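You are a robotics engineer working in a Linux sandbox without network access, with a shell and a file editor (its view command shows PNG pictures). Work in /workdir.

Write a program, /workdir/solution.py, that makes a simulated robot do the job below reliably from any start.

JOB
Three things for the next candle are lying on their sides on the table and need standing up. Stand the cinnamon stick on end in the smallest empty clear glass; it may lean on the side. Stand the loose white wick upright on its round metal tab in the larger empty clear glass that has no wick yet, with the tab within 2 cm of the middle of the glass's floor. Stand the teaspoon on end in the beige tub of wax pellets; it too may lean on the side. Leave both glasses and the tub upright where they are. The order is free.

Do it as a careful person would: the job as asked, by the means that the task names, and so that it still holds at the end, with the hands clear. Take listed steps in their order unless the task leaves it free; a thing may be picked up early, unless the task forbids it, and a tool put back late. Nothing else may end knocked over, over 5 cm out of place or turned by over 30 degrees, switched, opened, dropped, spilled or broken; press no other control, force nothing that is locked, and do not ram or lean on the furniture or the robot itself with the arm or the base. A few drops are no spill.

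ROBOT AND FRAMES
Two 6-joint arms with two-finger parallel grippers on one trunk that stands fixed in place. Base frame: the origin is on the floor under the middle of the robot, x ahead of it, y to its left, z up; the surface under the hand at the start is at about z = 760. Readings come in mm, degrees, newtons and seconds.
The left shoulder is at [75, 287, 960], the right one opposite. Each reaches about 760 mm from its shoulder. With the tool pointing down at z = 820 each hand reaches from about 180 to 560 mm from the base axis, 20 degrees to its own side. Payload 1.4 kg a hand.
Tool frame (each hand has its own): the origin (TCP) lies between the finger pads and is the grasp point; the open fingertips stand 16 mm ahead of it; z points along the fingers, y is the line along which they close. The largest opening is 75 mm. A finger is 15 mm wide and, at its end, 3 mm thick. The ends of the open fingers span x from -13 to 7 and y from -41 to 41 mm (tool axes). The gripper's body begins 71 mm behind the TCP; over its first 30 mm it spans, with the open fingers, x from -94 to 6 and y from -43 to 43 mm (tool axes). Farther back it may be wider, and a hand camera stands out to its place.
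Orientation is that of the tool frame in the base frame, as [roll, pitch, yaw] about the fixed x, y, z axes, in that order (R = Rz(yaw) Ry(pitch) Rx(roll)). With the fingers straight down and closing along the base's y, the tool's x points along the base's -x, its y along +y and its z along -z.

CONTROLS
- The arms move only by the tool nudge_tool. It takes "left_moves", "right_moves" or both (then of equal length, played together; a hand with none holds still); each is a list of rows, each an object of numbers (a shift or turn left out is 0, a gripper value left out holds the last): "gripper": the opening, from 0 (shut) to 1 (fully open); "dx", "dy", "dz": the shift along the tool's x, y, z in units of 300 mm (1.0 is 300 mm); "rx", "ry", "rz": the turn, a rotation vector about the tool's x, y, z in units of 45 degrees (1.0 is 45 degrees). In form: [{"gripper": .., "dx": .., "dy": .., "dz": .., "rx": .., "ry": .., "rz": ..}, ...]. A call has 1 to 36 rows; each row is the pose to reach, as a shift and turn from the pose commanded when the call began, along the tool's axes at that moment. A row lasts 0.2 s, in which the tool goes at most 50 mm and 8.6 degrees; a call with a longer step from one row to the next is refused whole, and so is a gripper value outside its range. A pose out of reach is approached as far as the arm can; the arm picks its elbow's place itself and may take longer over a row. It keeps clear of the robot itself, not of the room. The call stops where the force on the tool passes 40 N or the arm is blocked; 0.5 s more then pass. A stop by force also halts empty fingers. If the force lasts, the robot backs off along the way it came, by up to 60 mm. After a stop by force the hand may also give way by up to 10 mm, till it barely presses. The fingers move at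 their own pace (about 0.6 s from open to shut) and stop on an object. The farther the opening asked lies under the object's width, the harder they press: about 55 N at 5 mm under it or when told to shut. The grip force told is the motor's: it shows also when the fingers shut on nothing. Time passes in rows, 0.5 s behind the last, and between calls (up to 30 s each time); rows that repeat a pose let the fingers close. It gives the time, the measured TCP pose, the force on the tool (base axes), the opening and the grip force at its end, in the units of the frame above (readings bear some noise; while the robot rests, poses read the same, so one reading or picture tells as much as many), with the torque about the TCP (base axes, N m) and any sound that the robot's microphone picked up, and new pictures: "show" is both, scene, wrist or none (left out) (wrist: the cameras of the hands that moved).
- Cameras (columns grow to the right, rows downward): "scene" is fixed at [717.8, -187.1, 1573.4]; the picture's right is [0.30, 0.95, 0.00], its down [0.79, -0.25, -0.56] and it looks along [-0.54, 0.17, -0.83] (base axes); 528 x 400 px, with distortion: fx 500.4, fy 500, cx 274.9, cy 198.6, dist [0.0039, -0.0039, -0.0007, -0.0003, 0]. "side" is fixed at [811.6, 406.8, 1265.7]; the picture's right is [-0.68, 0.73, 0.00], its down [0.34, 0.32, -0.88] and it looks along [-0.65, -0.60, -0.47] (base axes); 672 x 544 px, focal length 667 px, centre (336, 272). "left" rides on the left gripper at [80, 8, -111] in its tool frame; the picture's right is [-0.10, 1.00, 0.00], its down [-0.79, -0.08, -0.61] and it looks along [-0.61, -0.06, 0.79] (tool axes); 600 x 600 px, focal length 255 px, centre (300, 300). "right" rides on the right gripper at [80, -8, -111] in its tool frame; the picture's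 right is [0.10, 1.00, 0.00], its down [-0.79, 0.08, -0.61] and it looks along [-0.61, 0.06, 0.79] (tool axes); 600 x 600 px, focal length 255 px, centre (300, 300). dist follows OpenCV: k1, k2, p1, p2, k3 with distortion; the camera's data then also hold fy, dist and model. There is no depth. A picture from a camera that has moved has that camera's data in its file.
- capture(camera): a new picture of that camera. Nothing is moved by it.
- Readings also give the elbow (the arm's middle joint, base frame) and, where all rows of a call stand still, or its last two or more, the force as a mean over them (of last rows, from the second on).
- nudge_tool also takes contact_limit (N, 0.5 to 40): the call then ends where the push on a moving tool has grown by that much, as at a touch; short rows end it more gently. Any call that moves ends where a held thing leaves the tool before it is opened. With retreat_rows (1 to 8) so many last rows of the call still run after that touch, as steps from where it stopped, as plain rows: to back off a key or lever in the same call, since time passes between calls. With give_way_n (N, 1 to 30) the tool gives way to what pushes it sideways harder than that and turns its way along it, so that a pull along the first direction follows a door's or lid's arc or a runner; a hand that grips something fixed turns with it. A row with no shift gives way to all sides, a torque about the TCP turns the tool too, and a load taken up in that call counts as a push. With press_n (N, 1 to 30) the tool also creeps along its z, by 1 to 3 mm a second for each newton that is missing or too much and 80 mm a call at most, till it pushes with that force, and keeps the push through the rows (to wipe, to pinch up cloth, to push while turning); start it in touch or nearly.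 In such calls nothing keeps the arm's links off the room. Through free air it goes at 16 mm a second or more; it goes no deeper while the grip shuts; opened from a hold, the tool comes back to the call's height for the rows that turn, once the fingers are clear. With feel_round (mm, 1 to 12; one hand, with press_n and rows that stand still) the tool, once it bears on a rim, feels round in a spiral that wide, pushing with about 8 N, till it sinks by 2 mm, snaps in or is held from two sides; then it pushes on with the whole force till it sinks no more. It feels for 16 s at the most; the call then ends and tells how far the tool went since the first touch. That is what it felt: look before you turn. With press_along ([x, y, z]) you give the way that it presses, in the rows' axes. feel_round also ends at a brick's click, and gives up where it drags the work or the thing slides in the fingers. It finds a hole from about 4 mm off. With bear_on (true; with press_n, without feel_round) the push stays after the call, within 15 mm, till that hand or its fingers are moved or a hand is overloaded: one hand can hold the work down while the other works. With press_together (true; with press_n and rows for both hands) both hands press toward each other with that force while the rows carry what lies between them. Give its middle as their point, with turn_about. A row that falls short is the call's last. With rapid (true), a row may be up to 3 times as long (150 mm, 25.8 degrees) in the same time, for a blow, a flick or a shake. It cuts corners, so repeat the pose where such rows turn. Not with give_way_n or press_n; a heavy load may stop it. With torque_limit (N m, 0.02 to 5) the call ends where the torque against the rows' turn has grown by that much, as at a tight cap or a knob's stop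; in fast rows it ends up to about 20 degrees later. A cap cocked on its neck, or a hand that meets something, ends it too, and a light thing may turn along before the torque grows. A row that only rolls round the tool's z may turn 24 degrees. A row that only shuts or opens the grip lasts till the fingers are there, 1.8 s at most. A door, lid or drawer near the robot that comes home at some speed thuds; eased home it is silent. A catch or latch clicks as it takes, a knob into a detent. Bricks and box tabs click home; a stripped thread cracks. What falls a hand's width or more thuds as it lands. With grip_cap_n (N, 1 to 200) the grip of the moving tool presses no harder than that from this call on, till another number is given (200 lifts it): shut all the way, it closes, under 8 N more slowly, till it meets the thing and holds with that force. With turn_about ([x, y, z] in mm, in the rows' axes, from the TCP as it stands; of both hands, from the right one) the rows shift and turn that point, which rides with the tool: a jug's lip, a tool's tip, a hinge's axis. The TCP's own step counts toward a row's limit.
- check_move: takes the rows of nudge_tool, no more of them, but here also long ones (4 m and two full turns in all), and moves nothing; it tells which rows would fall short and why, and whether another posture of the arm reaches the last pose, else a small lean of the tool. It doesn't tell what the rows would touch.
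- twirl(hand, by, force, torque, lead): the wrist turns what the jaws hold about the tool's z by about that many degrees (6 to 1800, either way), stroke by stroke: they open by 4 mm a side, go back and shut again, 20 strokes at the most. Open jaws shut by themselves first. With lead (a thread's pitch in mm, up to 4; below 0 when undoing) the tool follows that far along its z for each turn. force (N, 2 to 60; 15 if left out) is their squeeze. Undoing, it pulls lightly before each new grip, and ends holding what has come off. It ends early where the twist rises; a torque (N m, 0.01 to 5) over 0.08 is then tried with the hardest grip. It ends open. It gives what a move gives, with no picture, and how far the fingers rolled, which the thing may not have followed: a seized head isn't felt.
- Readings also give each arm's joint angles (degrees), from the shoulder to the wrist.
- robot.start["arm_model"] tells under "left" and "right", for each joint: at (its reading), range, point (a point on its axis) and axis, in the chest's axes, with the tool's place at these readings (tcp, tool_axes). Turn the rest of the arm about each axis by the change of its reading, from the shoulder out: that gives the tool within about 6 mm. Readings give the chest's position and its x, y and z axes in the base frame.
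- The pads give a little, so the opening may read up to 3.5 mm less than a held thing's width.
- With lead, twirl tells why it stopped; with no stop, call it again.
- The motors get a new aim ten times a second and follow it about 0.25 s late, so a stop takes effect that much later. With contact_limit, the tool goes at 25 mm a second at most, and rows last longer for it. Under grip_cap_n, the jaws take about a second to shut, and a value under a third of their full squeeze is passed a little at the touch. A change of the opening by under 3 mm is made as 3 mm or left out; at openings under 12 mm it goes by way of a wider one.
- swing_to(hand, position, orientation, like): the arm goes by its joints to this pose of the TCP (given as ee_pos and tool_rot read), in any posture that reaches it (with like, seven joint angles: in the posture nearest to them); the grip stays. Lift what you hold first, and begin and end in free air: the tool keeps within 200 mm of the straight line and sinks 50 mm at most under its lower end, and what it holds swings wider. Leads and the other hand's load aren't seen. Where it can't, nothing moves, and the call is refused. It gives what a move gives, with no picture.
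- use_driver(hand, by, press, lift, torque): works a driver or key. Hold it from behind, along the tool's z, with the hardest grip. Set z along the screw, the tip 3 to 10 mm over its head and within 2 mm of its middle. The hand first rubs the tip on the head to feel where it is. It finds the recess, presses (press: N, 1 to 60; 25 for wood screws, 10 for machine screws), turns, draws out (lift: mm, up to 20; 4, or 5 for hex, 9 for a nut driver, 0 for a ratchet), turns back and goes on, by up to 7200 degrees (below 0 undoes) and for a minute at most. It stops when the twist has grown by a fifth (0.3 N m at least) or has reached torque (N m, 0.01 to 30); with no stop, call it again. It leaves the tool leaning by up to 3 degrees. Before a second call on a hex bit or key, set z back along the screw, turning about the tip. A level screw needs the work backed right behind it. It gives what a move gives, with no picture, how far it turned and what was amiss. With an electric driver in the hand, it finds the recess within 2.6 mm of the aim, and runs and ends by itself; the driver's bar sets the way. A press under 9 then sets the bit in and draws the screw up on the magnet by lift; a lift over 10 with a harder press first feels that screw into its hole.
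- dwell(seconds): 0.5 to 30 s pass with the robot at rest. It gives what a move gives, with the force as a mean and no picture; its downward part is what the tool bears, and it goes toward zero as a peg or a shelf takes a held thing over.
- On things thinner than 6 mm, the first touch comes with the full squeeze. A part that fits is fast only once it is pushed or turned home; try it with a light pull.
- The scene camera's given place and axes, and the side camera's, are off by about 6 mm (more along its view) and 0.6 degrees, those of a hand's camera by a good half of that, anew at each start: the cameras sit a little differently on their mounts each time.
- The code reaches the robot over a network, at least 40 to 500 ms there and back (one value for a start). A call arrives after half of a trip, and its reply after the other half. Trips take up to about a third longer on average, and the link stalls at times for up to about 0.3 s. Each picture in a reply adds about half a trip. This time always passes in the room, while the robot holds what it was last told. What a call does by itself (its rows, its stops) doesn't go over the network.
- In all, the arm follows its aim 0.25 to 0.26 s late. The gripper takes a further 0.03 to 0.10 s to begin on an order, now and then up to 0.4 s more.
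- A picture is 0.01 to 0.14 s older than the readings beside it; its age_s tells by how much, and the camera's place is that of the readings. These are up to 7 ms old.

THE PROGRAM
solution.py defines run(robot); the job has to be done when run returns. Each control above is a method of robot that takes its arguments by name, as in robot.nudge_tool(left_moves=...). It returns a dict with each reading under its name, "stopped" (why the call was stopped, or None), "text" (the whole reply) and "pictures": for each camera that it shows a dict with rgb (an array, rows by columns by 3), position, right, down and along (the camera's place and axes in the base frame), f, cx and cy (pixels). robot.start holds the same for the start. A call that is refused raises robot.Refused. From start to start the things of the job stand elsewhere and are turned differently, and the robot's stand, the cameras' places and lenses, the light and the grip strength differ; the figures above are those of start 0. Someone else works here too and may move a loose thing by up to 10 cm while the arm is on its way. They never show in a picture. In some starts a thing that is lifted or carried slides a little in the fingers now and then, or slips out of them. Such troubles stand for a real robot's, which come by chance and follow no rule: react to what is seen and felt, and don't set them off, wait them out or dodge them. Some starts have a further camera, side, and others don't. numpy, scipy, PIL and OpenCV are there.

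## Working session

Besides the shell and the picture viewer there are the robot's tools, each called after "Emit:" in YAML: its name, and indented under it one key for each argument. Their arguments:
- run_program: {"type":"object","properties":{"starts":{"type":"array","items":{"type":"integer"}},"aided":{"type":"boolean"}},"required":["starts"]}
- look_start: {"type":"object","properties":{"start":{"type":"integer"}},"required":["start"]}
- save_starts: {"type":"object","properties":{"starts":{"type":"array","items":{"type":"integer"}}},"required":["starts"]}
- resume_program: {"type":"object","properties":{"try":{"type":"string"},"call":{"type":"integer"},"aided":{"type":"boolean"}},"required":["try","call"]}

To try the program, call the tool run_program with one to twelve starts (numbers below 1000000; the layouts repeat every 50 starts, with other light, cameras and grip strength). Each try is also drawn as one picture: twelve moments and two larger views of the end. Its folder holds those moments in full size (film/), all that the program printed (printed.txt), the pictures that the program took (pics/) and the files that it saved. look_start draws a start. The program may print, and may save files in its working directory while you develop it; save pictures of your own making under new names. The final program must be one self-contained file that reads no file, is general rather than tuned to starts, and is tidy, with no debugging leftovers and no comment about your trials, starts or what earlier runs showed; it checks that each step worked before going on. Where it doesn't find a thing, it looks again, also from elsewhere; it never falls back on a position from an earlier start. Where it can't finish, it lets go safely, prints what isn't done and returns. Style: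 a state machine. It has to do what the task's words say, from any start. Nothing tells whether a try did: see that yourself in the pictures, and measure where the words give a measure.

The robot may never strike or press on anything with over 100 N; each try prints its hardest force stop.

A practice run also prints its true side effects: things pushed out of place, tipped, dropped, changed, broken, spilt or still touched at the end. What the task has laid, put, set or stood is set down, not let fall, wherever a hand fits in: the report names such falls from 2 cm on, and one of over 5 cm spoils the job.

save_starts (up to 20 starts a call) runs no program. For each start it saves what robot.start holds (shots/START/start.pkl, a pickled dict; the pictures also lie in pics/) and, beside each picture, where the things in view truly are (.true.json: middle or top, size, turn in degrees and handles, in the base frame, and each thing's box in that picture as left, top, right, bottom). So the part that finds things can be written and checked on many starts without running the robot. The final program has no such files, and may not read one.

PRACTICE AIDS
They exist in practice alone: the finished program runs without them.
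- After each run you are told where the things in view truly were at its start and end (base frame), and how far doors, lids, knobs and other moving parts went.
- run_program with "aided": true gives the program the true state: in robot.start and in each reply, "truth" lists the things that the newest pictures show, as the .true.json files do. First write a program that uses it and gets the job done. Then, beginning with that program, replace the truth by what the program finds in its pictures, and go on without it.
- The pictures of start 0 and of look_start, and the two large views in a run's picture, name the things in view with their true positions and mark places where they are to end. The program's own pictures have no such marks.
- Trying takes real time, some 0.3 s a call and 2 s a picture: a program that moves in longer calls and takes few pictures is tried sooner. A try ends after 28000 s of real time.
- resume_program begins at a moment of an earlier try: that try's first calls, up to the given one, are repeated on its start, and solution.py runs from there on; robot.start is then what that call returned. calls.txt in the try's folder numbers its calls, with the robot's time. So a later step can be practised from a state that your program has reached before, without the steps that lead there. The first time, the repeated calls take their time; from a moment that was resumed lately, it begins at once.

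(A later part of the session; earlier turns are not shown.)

Emit:
run_program:
  starts: [219,220,221,222,223,224,225,226,227,229]

```text
start 219: the program ran to its end; ended at 713 s after 403 calls; force stops 0; side effects: none; picture: runs/033_start219/film.png
truly, at the start (base frame, mm): cinnamon stick middle [330.0, 90.0, 765.0], turned -90.0 degrees; tabbed wick middle [360.0, 10.0, 765.0], turned -90.0 degrees; middle of the spare jar's floor top [552.0, -36.0, 767.0], turned 152.0 degrees; teaspoon middle [281.0, 289.0, 767.0], turned -170.0 degrees; wax pellet tub middle [480.0, 210.0, 804.0], turned -90.0 degrees; votive glass middle [480.0, 70.0, 791.0], turned -90.0 degrees; rosewood chopstick middle [602.0, 216.0, 843.0], turned 77.0 degrees; rose petal middle [529.0, 304.0, 763.0], turned 8.0 degrees; rose petal middle [544.0, 318.0, 763.0], turned 6.0 degrees; rose petal middle [562.0, 299.0, 763.0], turned 11.0 degrees; rose petal middle [571.0, 305.0, 763.0], turned -80.0 degrees; spare jar middle [552.0, -36.0, 801.0], turned 152.0 degrees; amber candle jar middle [609.0, 193.0, 817.0], turned -90.0 degrees; rose petal middle [587.0, 298.0, 763.0], turned -57.0 degrees; rose bud middle [651.0, 274.0, 765.0], turned -79.0 degrees; rose bud middle [656.0, 285.0, 766.0], turned 105.0 degrees
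truly, at the end (base frame, mm): cinnamon stick middle [469.0, 74.0, 808.0], turned -21.0 degrees; votive glass top [480.0, 70.0, 767.0], turned -90.0 degrees; tabbed wick middle [556.0, -40.0, 827.0], turned -23.0 degrees; middle of the spare jar's floor top [552.0, -36.0, 767.0], turned 153.0 degrees; teaspoon middle [486.0, 204.0, 839.0], turned 153.0 degrees; wax pellet tub middle [480.0, 210.0, 804.0], turned -90.0 degrees; rosewood chopstick middle [602.0, 216.0, 843.0], turned 77.0 degrees; rose petal middle [529.0, 304.0, 763.0], turned 8.0 degrees; rose petal middle [544.0, 318.0, 763.0], turned 6.0 degrees; rose petal middle [557.0, 314.0, 762.0], turned -170.0 degrees; rose petal middle [562.0, 299.0, 763.0], turned 11.0 degrees; rose petal middle [565.0, 291.0, 763.0], turned -119.0 degrees; rose petal middle [565.0, 313.0, 762.0], turned -54.0 degrees; rose petal middle [571.0, 305.0, 763.0], turned -80.0 degrees; rose petal middle [587.0, 298.0, 763.0], turned -57.0 degrees; votive glass middle [480.0, 70.0, 791.0], turned -90.0 degrees
Done: standing the cinnamon stick in the small glass.
Done: standing the wick in the larger glass.
Done: standing the teaspoon in the tub.

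start 220: the program ran to its end; ended at 405 s after 229 calls; force stops 0; side effects: none; picture: runs/033_start220/film.png
truly, at the start (base frame, mm): cinnamon stick middle [380.0, 90.0, 765.0], turned -90.0 degrees; votive glass top [543.0, 10.0, 767.0], turned -53.0 degrees; tabbed wick middle [410.0, 10.0, 765.0], turned -90.0 degrees; middle of the spare jar's floor top [578.0, -182.0, 767.0], turned -115.0 degrees; teaspoon middle [395.0, 294.0, 767.0], turned 86.0 degrees; wax pellet tub middle [530.0, 210.0, 804.0], turned -90.0 degrees; votive glass middle [543.0, 10.0, 791.0], turned -53.0 degrees; rosewood chopstick middle [652.0, 216.0, 843.0], turned 77.0 degrees; spare jar middle [578.0, -182.0, 801.0], turned -115.0 degrees; rose petal middle [579.0, 304.0, 763.0], turned 8.0 degrees; right table drawer middle [492.0, 150.0, 648.0], slid to 0.0 (shut 0.0, open 320.0); rose petal middle [594.0, 317.0, 763.0], turned 6.0 degrees; rose petal middle [612.0, 299.0, 763.0], turned 11.0 degrees; amber candle jar middle [659.0, 193.0, 817.0], turned -90.0 degrees; rose petal middle [621.0, 304.0, 763.0], turned -80.0 degrees; rose petal middle [637.0, 298.0, 763.0], turned -57.0 degrees
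truly, at the end (base frame, mm): cinnamon stick middle [538.0, 14.0, 805.0], turned -44.0 degrees; votive glass top [544.0, 9.0, 767.0], turned -53.0 degrees; tabbed wick middle [580.0, -183.0, 827.0], turned -53.0 degrees; middle of the spare jar's floor top [578.0, -182.0, 767.0], turned -115.0 degrees; teaspoon middle [534.0, 208.0, 839.0], turned 97.0 degrees; wax tub top [530.0, 210.0, 764.0], turned -90.0 degrees; wax pellet tub middle [530.0, 210.0, 804.0], turned -90.0 degrees; spare jar middle [578.0, -182.0, 801.0], turned -115.0 degrees; rose petal middle [579.0, 304.0, 763.0], turned 8.0 degrees; rosewood chopstick middle [652.0, 216.0, 843.0], turned 77.0 degrees; rose petal middle [594.0, 317.0, 763.0], turned 6.0 degrees; rose petal middle [612.0, 299.0, 763.0], turned 11.0 degrees; rose petal middle [621.0, 304.0, 763.0], turned -80.0 degrees; rose petal middle [637.0, 298.0, 763.0], turned -57.0 degrees; amber candle jar middle [659.0, 193.0, 817.0], turned -90.0 degrees; rose petal middle [671.0, 257.0, 762.0], turned 7.0 degrees
truly, parts that move: right table drawer slides from 0 (shut) to 320 (open) mm: 0 at the start, 0 to 0 on the way, 0 at the end
Done: standing the cinnamon stick in the small glass.
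Done: standing the wick in the larger glass.
Done: standing the teaspoon in the tub.

start 221: the program ran to its end; ended at 538 s after 281 calls; force stops 0; side effects: none; picture: runs/033_start221/film.png
truly, at the start (base frame, mm): cinnamon stick middle [376.0, 51.0, 765.0], turned 63.0 degrees; votive glass top [529.0, -75.0, 767.0], turned 175.0 degrees; tabbed wick middle [410.0, -90.0, 765.0], turned -90.0 degrees; middle of the spare jar's floor top [579.0, -174.0, 767.0], turned 28.0 degrees; teaspoon middle [301.0, 193.0, 767.0], turned -102.0 degrees; wax pellet tub middle [522.0, 104.0, 804.0], turned -87.0 degrees; votive glass middle [529.0, -75.0, 791.0], turned 175.0 degrees; rose petal middle [579.0, 204.0, 763.0], turned 8.0 degrees; rosewood chopstick middle [652.0, 116.0, 843.0], turned 78.0 degrees; rose petal middle [594.0, 218.0, 763.0], turned 6.0 degrees; rose petal middle [612.0, 199.0, 763.0], turned 11.0 degrees; amber candle jar middle [659.0, 93.0, 817.0], turned -90.0 degrees; rose petal middle [637.0, 198.0, 763.0], turned -57.0 degrees; spare jar middle [579.0, -174.0, 801.0], turned 28.0 degrees
truly, at the end (base frame, mm): cinnamon stick middle [535.0, -78.0, 809.0], turned -50.0 degrees; votive glass top [529.0, -75.0, 767.0], turned 175.0 degrees; tabbed wick middle [582.0, -175.0, 827.0], turned 101.0 degrees; middle of the spare jar's floor top [579.0, -174.0, 767.0], turned 28.0 degrees; teaspoon middle [530.0, 103.0, 838.0], turned 138.0 degrees; wax tub top [522.0, 104.0, 764.0], turned -86.0 degrees; wax pellet tub middle [522.0, 104.0, 804.0], turned -86.0 degrees; spare jar middle [579.0, -174.0, 801.0], turned 28.0 degrees; rose petal middle [579.0, 204.0, 763.0], turned 8.0 degrees; rose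 petal middle [594.0, 218.0, 763.0], turned 6.0 degrees; rose petal middle [607.0, 214.0, 762.0], turned -170.0 degrees; votive glass middle [529.0, -75.0, 791.0], turned 175.0 degrees; rose petal middle [615.0, 214.0, 762.0], turned -54.0 degrees; rose petal middle [612.0, 199.0, 763.0], turned 11.0 degrees; rosewood chopstick middle [652.0, 116.0, 843.0], turned 78.0 degrees; rose petal middle [637.0, 198.0, 763.0], turned -57.0 degrees
Done: standing the cinnamon stick in the small glass.
Done: standing the wick in the larger glass.
Done: standing the teaspoon in the tub.

start 222: the program ran to its end; ended at 735 s after 398 calls; force stops 0; side effects: none; picture: runs/033_start222/film.png
truly, at the start (base frame, mm): cinnamon stick middle [326.0, 54.0, 765.0], turned -175.0 degrees; votive glass top [552.0, -38.0, 767.0], turned -64.0 degrees; tabbed wick middle [360.0, -40.0, 765.0], turned -90.0 degrees; middle of the spare jar's floor top [444.0, -119.0, 767.0], turned 52.0 degrees; teaspoon middle [319.0, 174.0, 767.0], turned -24.0 degrees; wax pellet tub middle [480.0, 160.0, 804.0], turned -90.0 degrees; spare jar middle [444.0, -119.0, 801.0], turned 52.0 degrees; rosewood chopstick middle [602.0, 166.0, 843.0], turned 77.0 degrees; rose petal middle [529.0, 254.0, 763.0], turned 8.0 degrees; rose petal middle [544.0, 268.0, 763.0], turned 6.0 degrees; votive glass middle [552.0, -38.0, 791.0], turned -64.0 degrees; rose petal middle [562.0, 249.0, 763.0], turned 11.0 degrees; rose petal middle [571.0, 255.0, 763.0], turned -80.0 degrees; amber candle jar middle [609.0, 143.0, 817.0], turned -90.0 degrees; rose petal middle [587.0, 248.0, 763.0], turned -57.0 degrees; rose petal middle [621.0, 207.0, 762.0], turned 7.0 degrees
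truly, at the end (base frame, mm): cinnamon stick middle [554.0, -38.0, 809.0], turned 65.0 degrees; votive glass top [552.0, -38.0, 767.0], turned -64.0 degrees; tabbed wick middle [445.0, -122.0, 827.0], turned -78.0 degrees; middle of the spare jar's floor top [444.0, -119.0, 767.0], turned 52.0 degrees; teaspoon middle [485.0, 156.0, 839.0], turned 141.0 degrees; wax tub top [480.0, 160.0, 764.0], turned -90.0 degrees; wax pellet tub middle [480.0, 160.0, 804.0], turned -90.0 degrees; spare jar middle [444.0, -119.0, 801.0], turned 52.0 degrees; rose petal middle [529.0, 254.0, 763.0], turned 8.0 degrees; rose petal middle [544.0, 268.0, 763.0], turned 6.0 degrees; rosewood chopstick middle [602.0, 166.0, 843.0], turned 77.0 degrees; rose petal middle [562.0, 249.0, 763.0], turned 11.0 degrees; rose petal middle [571.0, 255.0, 763.0], turned -80.0 degrees; rose petal middle [587.0, 248.0, 763.0], turned -57.0 degrees; rose petal middle [624.0, 341.0, 763.0], turned -102.0 degrees; amber candle jar middle [609.0, 143.0, 817.0], turned -90.0 degrees
Trouble: the teaspoon is not where it was
Done: standing the cinnamon stick in the small glass.
Done: standing the wick in the larger glass.
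Done: standing the teaspoon in the tub.

start 223: the program ran to its end; ended at 709 s after 293 calls; force stops 0; side effects: none; picture: runs/033_start223/film.png
truly, at the start (base frame, mm): cinnamon stick middle [312.0, 4.0, 765.0], turned -70.0 degrees; votive glass top [572.0, -47.0, 767.0], turned 79.0 degrees; tabbed wick middle [360.0, -40.0, 765.0], turned -90.0 degrees; middle of the spare jar's floor top [464.0, -259.0, 767.0], turned -65.0 degrees; teaspoon middle [288.0, 287.0, 767.0], turned 50.0 degrees; wax pellet tub middle [480.0, 160.0, 804.0], turned -90.0 degrees; spare jar middle [464.0, -259.0, 801.0], turned -65.0 degrees; votive glass middle [572.0, -47.0, 791.0], turned 79.0 degrees; rosewood chopstick middle [602.0, 166.0, 843.0], turned 78.0 degrees; rose petal middle [529.0, 254.0, 763.0], turned 8.0 degrees; rose petal middle [544.0, 268.0, 763.0], turned 6.0 degrees; right table drawer middle [442.0, 100.0, 648.0], slid to 0.0 (shut 0.0, open 320.0); amber candle jar middle [609.0, 143.0, 817.0], turned -90.0 degrees; rose petal middle [587.0, 248.0, 763.0], turned -57.0 degrees
truly, at the end (base frame, mm): cinnamon stick middle [576.0, -46.0, 809.0], turned 40.0 degrees; votive glass top [572.0, -47.0, 767.0], turned 79.0 degrees; tabbed wick middle [465.0, -264.0, 827.0], turned -38.0 degrees; middle of the spare jar's floor top [464.0, -259.0, 767.0], turned -65.0 degrees; teaspoon middle [486.0, 161.0, 839.0], turned 138.0 degrees; wax tub top [480.0, 160.0, 764.0], turned -90.0 degrees; spare jar middle [464.0, -259.0, 801.0], turned -65.0 degrees; wax pellet tub middle [480.0, 160.0, 804.0], turned -90.0 degrees; rose petal middle [529.0, 254.0, 763.0], turned 8.0 degrees; rose petal middle [544.0, 268.0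, 763.0], turned 6.0 degrees; rosewood chopstick middle [602.0, 166.0, 843.0], turned 78.0 degrees; rose petal middle [587.0, 248.0, 763.0], turned -57.0 degrees; rose petal middle [624.0, 341.0, 763.0], turned -102.0 degrees; amber candle jar middle [609.0, 143.0, 817.0], turned -90.0 degrees; star anise middle [644.0, 360.0, 765.0], turned -102.0 degrees; star anise middle [654.0, 343.0, 768.0], turned -59.0 degrees
truly, parts that move: right table drawer slides from 0 (shut) to 320 (open) mm: 0 at the start, 0 to 0 on the way, 0 at the end
Done: standing the cinnamon stick in the small glass.
Done: standing the wick in the larger glass.
Done: standing the teaspoon in the tub.

start 224: the program ran to its end; ended at 478 s after 293 calls; force stops 0; side effects: none; picture: runs/033_start224/film.png
truly, at the start (base frame, mm): cinnamon stick middle [390.0, 124.0, 765.0], turned -50.0 degrees; votive glass top [587.0, 20.0, 767.0], turned 129.0 degrees; tabbed wick middle [410.0, 10.0, 765.0], turned -90.0 degrees; middle of the spare jar's floor top [562.0, -207.0, 767.0], turned -22.0 degrees; teaspoon middle [370.0, 250.0, 767.0], turned 96.0 degrees; wax pellet tub middle [530.0, 210.0, 804.0], turned -90.0 degrees; spare jar middle [562.0, -207.0, 801.0], turned -22.0 degrees; rosewood chopstick middle [652.0, 216.0, 843.0], turned 77.0 degrees; rose petal middle [579.0, 304.0, 763.0], turned 8.0 degrees; votive glass middle [587.0, 20.0, 791.0], turned 129.0 degrees; right table drawer middle [492.0, 150.0, 648.0], slid to 0.0 (shut 0.0, open 320.0); amber candle jar middle [659.0, 193.0, 817.0], turned -90.0 degrees; rose petal middle [637.0, 298.0, 763.0], turned -57.0 degrees
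truly, at the end (base frame, mm): cinnamon stick middle [598.0, 17.0, 807.0], turned -46.0 degrees; votive glass top [593.0, 24.0, 767.0], turned 125.0 degrees; tabbed wick middle [566.0, -207.0, 827.0], turned -50.0 degrees; middle of the spare jar's floor top [562.0, -207.0, 767.0], turned -22.0 degrees; teaspoon middle [537.0, 211.0, 840.0], turned 83.0 degrees; wax tub top [530.0, 210.0, 764.0], turned -90.0 degrees; wax pellet tub middle [530.0, 210.0, 804.0], turned -90.0 degrees; spare jar middle [562.0, -207.0, 801.0], turned -22.0 degrees; rose petal middle [579.0, 304.0, 763.0], turned 8.0 degrees; rosewood chopstick middle [652.0, 216.0, 843.0], turned 77.0 degrees; rose petal middle [637.0, 298.0, 763.0], turned -57.0 degrees; amber candle jar middle [659.0, 193.0, 817.0], turned -90.0 degrees; rose petal middle [674.0, 391.0, 763.0], turned -102.0 degrees; rose bud middle [701.0, 274.0, 765.0], turned -79.0 degrees; rose bud middle [706.0, 285.0, 766.0], turned 105.0 degrees; votive glass middle [593.0, 24.0, 791.0], turned 125.0 degrees
truly, parts that move: right table drawer slides from 0 (shut) to 320 (open) mm: 0 at the start, 0 to 0 on the way, 0 at the end
Done: standing the cinnamon stick in the small glass.
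Done: standing the wick in the larger glass.
Done: standing the teaspoon in the tub.

start 225: the program ran to its end; ended at 491 s after 280 calls; force stops 0; side effects: none; picture: runs/033_start225/film.png
truly, at the start (base frame, mm): cinnamon stick middle [347.0, 73.0, 765.0], turned -62.0 degrees; votive glass top [539.0, 45.0, 767.0], turned 70.0 degrees; tabbed wick middle [410.0, 10.0, 765.0], turned -90.0 degrees; middle of the spare jar's floor top [555.0, -89.0, 767.0], turned 42.0 degrees; teaspoon middle [341.0, 286.0, 767.0], turned -81.0 degrees; wax pellet tub middle [530.0, 210.0, 804.0], turned -90.0 degrees; votive glass middle [539.0, 45.0, 791.0], turned 70.0 degrees; spare jar middle [555.0, -89.0, 801.0], turned 42.0 degrees; rosewood chopstick middle [652.0, 216.0, 843.0], turned 77.0 degrees; rose petal middle [579.0, 304.0, 763.0], turned 8.0 degrees; right table drawer middle [492.0, 150.0, 648.0], slid to 0.0 (shut 0.0, open 320.0); rose petal middle [594.0, 317.0, 763.0], turned 6.0 degrees; rose petal middle [612.0, 299.0, 763.0], turned 11.0 degrees; amber candle jar middle [659.0, 193.0, 817.0], turned -90.0 degrees; rose petal middle [621.0, 304.0, 763.0], turned -80.0 degrees; rose petal middle [637.0, 298.0, 763.0], turned -57.0 degrees
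truly, at the end (base frame, mm): cinnamon stick middle [542.0, 45.0, 809.0], turned 60.0 degrees; votive glass top [539.0, 45.0, 767.0], turned 70.0 degrees; tabbed wick middle [560.0, -91.0, 827.0], turned -160.0 degrees; middle of the spare jar's floor top [555.0, -89.0, 767.0], turned 42.0 degrees; teaspoon middle [538.0, 209.0, 839.0], turned 122.0 degrees; wax pellet tub middle [530.0, 210.0, 804.0], turned -90.0 degrees; rose petal middle [579.0, 304.0, 763.0], turned 8.0 degrees; rosewood chopstick middle [652.0, 216.0, 843.0], turned 77.0 degrees; rose petal middle [594.0, 317.0, 763.0], turned 6.0 degrees; rose petal middle [612.0, 299.0, 763.0], turned 11.0 degrees; spare jar middle [555.0, -89.0, 801.0], turned 42.0 degrees; rose petal middle [621.0, 304.0, 763.0], turned -80.0 degrees; rose petal middle [637.0, 298.0, 763.0], turned -57.0 degrees; votive glass middle [539.0, 45.0, 791.0], turned 70.0 degrees; amber candle jar middle [659.0, 193.0, 817.0], turned -90.0 degrees; rose petal middle [671.0, 257.0, 762.0], turned 7.0 degrees
truly, parts that move: right table drawer slides from 0 (shut) to 320 (open) mm: 0 at the start, 0 to 0 on the way, 0 at the end
Done: standing the cinnamon stick in the small glass.
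Done: standing the wick in the larger glass.
Done: standing the teaspoon in the tub.

start 226: the program ran to its end; ended at 505 s after 271 calls; force stops 0; side effects: none; picture: runs/033_start226/film.png
truly, at the start (base frame, mm): cinnamon stick middle [364.0, 20.0, 765.0], turned -94.0 degrees; votive glass top [548.0, 6.0, 767.0], turned 103.0 degrees; tabbed wick middle [410.0, -40.0, 765.0], turned -90.0 degrees; middle of the spare jar's floor top [630.0, -192.0, 767.0], turned 126.0 degrees; teaspoon middle [329.0, 168.0, 767.0], turned -71.0 degrees; wax pellet tub middle [520.0, 171.0, 804.0], turned 176.0 degrees; votive glass middle [548.0, 6.0, 791.0], turned 103.0 degrees; rose petal middle [579.0, 254.0, 763.0], turned 8.0 degrees; rosewood chopstick middle [652.0, 166.0, 843.0], turned 77.0 degrees; spare jar middle [630.0, -192.0, 801.0], turned 126.0 degrees; right table drawer middle [492.0, 100.0, 648.0], slid to 0.0 (shut 0.0, open 320.0); amber candle jar middle [659.0, 143.0, 817.0], turned -90.0 degrees
truly, at the end (base frame, mm): cinnamon stick middle [542.0, 9.0, 805.0], turned -31.0 degrees; votive glass top [548.0, 6.0, 767.0], turned 103.0 degrees; tabbed wick middle [632.0, -194.0, 827.0], turned 22.0 degrees; middle of the spare jar's floor top [630.0, -192.0, 767.0], turned 126.0 degrees; teaspoon middle [525.0, 168.0, 841.0], turned 130.0 degrees; wax tub top [520.0, 171.0, 764.0], turned 176.0 degrees; wax pellet tub middle [520.0, 171.0, 804.0], turned 176.0 degrees; rose petal middle [579.0, 254.0, 763.0], turned 8.0 degrees; spare jar middle [630.0, -192.0, 801.0], turned 126.0 degrees; rosewood chopstick middle [652.0, 166.0, 843.0], turned 77.0 degrees; rose petal middle [674.0, 341.0, 763.0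], turned -102.0 degrees; amber candle jar middle [659.0, 143.0, 817.0], turned -90.0 degrees; votive glass middle [548.0, 6.0, 791.0], turned 103.0 degrees; star anise middle [694.0, 359.0, 765.0], turned -102.0 degrees; star anise middle [704.0, 343.0, 768.0], turned -59.0 degrees; rose bud middle [701.0, 224.0, 765.0], turned -79.0 degrees
truly, parts that move: right table drawer slides from 0 (shut) to 320 (open) mm: 0 at the start, 0 to 0 on the way, 0 at the end
Done: standing the cinnamon stick in the small glass.
Done: standing the wick in the larger glass.
Done: standing the teaspoon in the tub.

start 227: the program ran to its end; ended at 498 s after 240 calls; force stops 0; side effects: none; picture: runs/033_start227/film.png
truly, at the start (base frame, mm): cinnamon stick middle [380.0, 90.0, 765.0], turned -90.0 degrees; votive glass top [557.0, 61.0, 767.0], turned 143.0 degrees; tabbed wick middle [410.0, 10.0, 765.0], turned -90.0 degrees; middle of the spare jar's floor top [586.0, -56.0, 767.0], turned 68.0 degrees; teaspoon middle [357.0, 260.0, 767.0], turned -91.0 degrees; wax pellet tub middle [530.0, 210.0, 804.0], turned -90.0 degrees; votive glass middle [557.0, 61.0, 791.0], turned 143.0 degrees; spare jar middle [586.0, -56.0, 801.0], turned 68.0 degrees; rosewood chopstick middle [652.0, 216.0, 843.0], turned 77.0 degrees; rose petal middle [579.0, 304.0, 763.0], turned 8.0 degrees; right table drawer middle [492.0, 150.0, 648.0], slid to 0.0 (shut 0.0, open 320.0); rose petal middle [612.0, 299.0, 763.0], turned 11.0 degrees; amber candle jar middle [659.0, 193.0, 817.0], turned -90.0 degrees; rose petal middle [637.0, 298.0, 763.0], turned -57.0 degrees
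truly, at the end (base frame, mm): cinnamon stick middle [560.0, 59.0, 809.0], turned 143.0 degrees; votive glass top [557.0, 61.0, 767.0], turned 143.0 degrees; tabbed wick middle [589.0, -58.0, 827.0], turned -46.0 degrees; middle of the spare jar's floor top [586.0, -56.0, 767.0], turned 68.0 degrees; teaspoon middle [536.0, 209.0, 838.0], turned 118.0 degrees; wax tub top [530.0, 210.0, 764.0], turned -90.0 degrees; wax pellet tub middle [530.0, 210.0, 804.0], turned -90.0 degrees; rose petal middle [579.0, 304.0, 763.0], turned 8.0 degrees; rosewood chopstick middle [652.0, 216.0, 843.0], turned 77.0 degrees; rose petal middle [594.0, 317.0, 763.0], turned 6.0 degrees; rose petal middle [607.0, 314.0, 762.0], turned -170.0 degrees; rose petal middle [612.0, 299.0, 763.0], turned 11.0 degrees; rose petal middle [637.0, 298.0, 763.0], turned -57.0 degrees; votive glass middle [557.0, 61.0, 791.0], turned 143.0 degrees; amber candle jar middle [659.0, 193.0, 817.0], turned -90.0 degrees; spare jar middle [586.0, -56.0, 801.0], turned 68.0 degrees
truly, parts that move: right table drawer slides from 0 (shut) to 320 (open) mm: 0 at the start, 0 to 0 on the way, 0 at the end
Done: standing the cinnamon stick in the small glass.
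Done: standing the wick in the larger glass.
Done: standing the teaspoon in the tub.

start 229: the program ran to its end; ended at 619 s after 340 calls; force stops 0; side effects: none; picture: runs/033_start229/film.png
truly, at the start (base frame, mm): cinnamon stick middle [314.0, 5.0, 765.0], turned 85.0 degrees; votive glass top [476.0, -11.0, 767.0], turned -176.0 degrees; tabbed wick middle [360.0, -40.0, 765.0], turned -90.0 degrees; middle of the spare jar's floor top [612.0, -96.0, 767.0], turned 163.0 degrees; teaspoon middle [304.0, 123.0, 767.0], turned 133.0 degrees; wax pellet tub middle [480.0, 160.0, 804.0], turned -90.0 degrees; votive glass middle [476.0, -11.0, 791.0], turned -176.0 degrees; rosewood chopstick middle [602.0, 166.0, 843.0], turned 77.0 degrees; rose petal middle [529.0, 254.0, 763.0], turned 8.0 degrees; rose petal middle [562.0, 249.0, 763.0], turned 11.0 degrees; rose petal middle [571.0, 255.0, 763.0], turned -80.0 degrees; amber candle jar middle [609.0, 143.0, 817.0], turned -90.0 degrees; right table drawer middle [442.0, 100.0, 648.0], slid to 0.0 (shut 0.0, open 320.0); rose petal middle [587.0, 248.0, 763.0], turned -57.0 degrees; spare jar middle [612.0, -96.0, 801.0], turned 163.0 degrees; rose bud middle [651.0, 224.0, 765.0], turned -79.0 degrees
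truly, at the end (base frame, mm): cinnamon stick middle [478.0, -12.0, 809.0], turned 140.0 degrees; votive glass top [476.0, -11.0, 767.0], turned -176.0 degrees; tabbed wick middle [617.0, -98.0, 827.0], turned 61.0 degrees; middle of the spare jar's floor top [612.0, -96.0, 767.0], turned 163.0 degrees; teaspoon middle [480.0, 162.0, 839.0], turned -108.0 degrees; wax tub top [480.0, 160.0, 764.0], turned -90.0 degrees; wax pellet tub middle [480.0, 160.0, 804.0], turned -90.0 degrees; rose petal middle [529.0, 254.0, 763.0], turned 8.0 degrees; rose petal middle [544.0, 268.0, 763.0], turned 6.0 degrees; rosewood chopstick middle [602.0, 166.0, 843.0], turned 77.0 degrees; rose petal middle [562.0, 249.0, 763.0], turned 11.0 degrees; rose petal middle [571.0, 255.0, 763.0], turned -80.0 degrees; rose petal middle [587.0, 248.0, 763.0], turned -57.0 degrees; rose petal middle [624.0, 341.0, 763.0], turned -102.0 degrees; amber candle jar middle [609.0, 143.0, 817.0], turned -90.0 degrees; star anise middle [644.0, 359.0, 765.0], turned -102.0 degrees
truly, parts that move: right table drawer slides from 0 (shut) to 320 (open) mm: 0 at the start, 0 to 0 on the way, 0 at the end
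Done: standing the cinnamon stick in the small glass.
Done: standing the wick in the larger glass.
Done: standing the teaspoon in the tub.
```

```bash
cd /workdir; rm -f /tmp/m.png; python - <<'E'
import glob,cv2,numpy as np
ims=[]
for d in sorted(glob.glob('runs/031_start*'))+sorted(glob.glob('runs/033_start*')):
    im=cv2.imread(sorted(glob.glob(d+'/film/*.png'))[-1])[130:400,110:470]
    im=cv2.resize(im,(320,240),interpolation=cv2.INTER_AREA);cv2.putText(im,d[-3:],(4,18),0,0.6,(0,0,255),2);ims.append(im)
cv2.imwrite('/tmp/m.png',np.vstack([np.hstack(ims[i:i+5]) for i in range(0,20,5)]))
E
```

```text
(no output)
```

View /tmp/m.png

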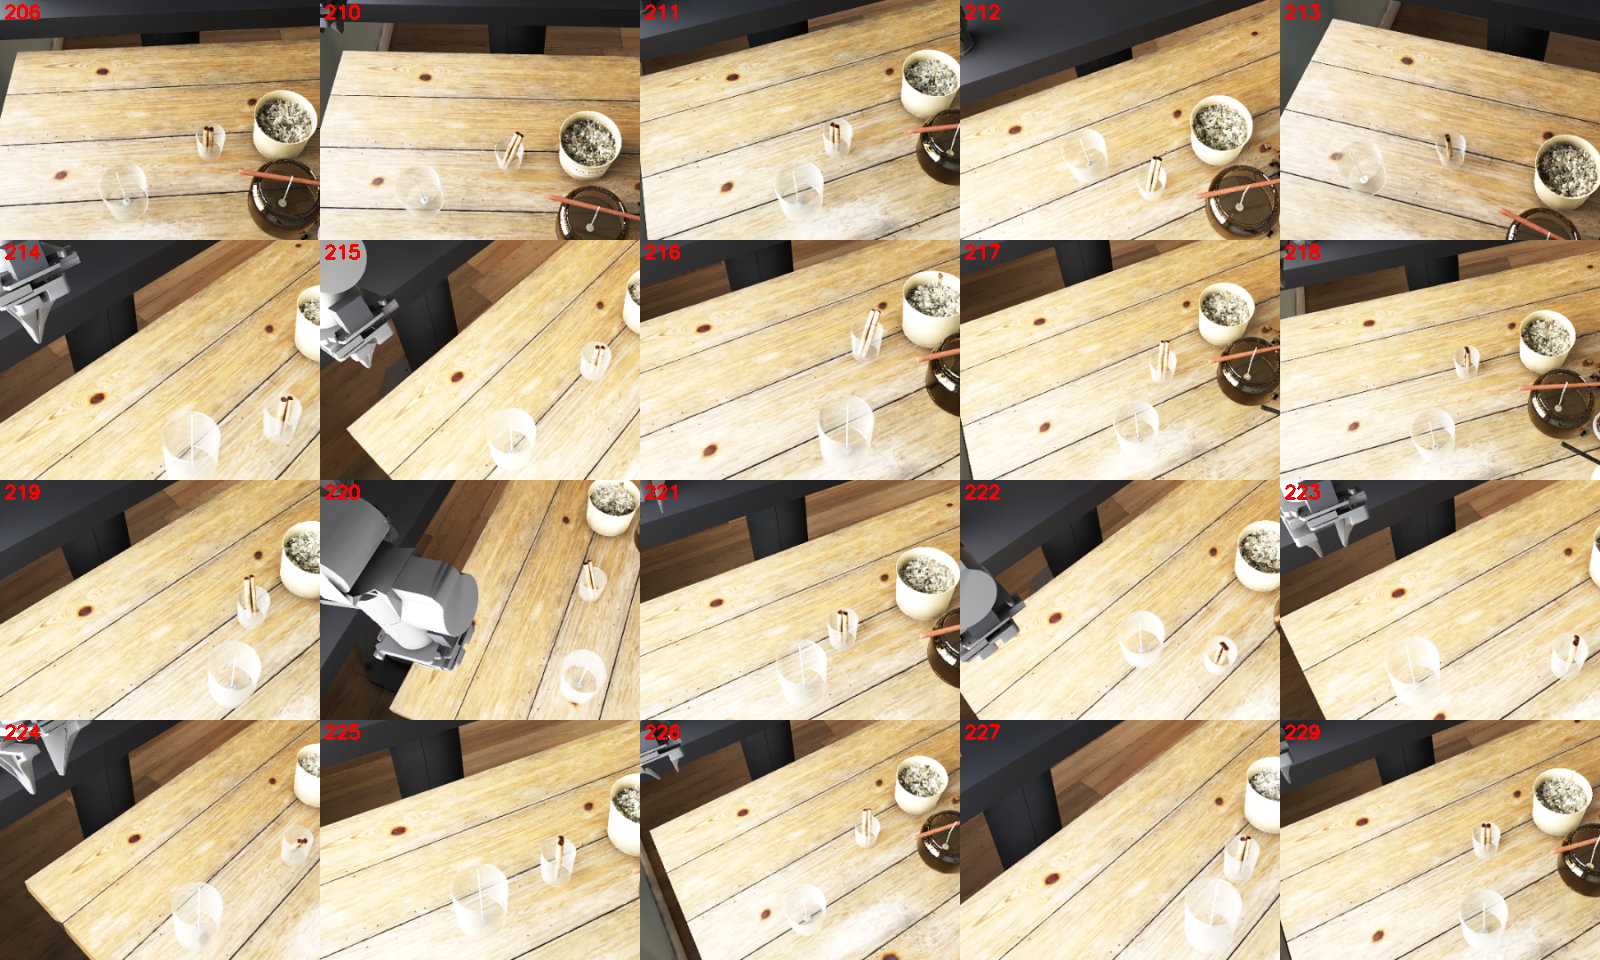

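```bash
cd /workdir; cmp solution.py dev/solution_031.py && echo same
```

```text
same
```

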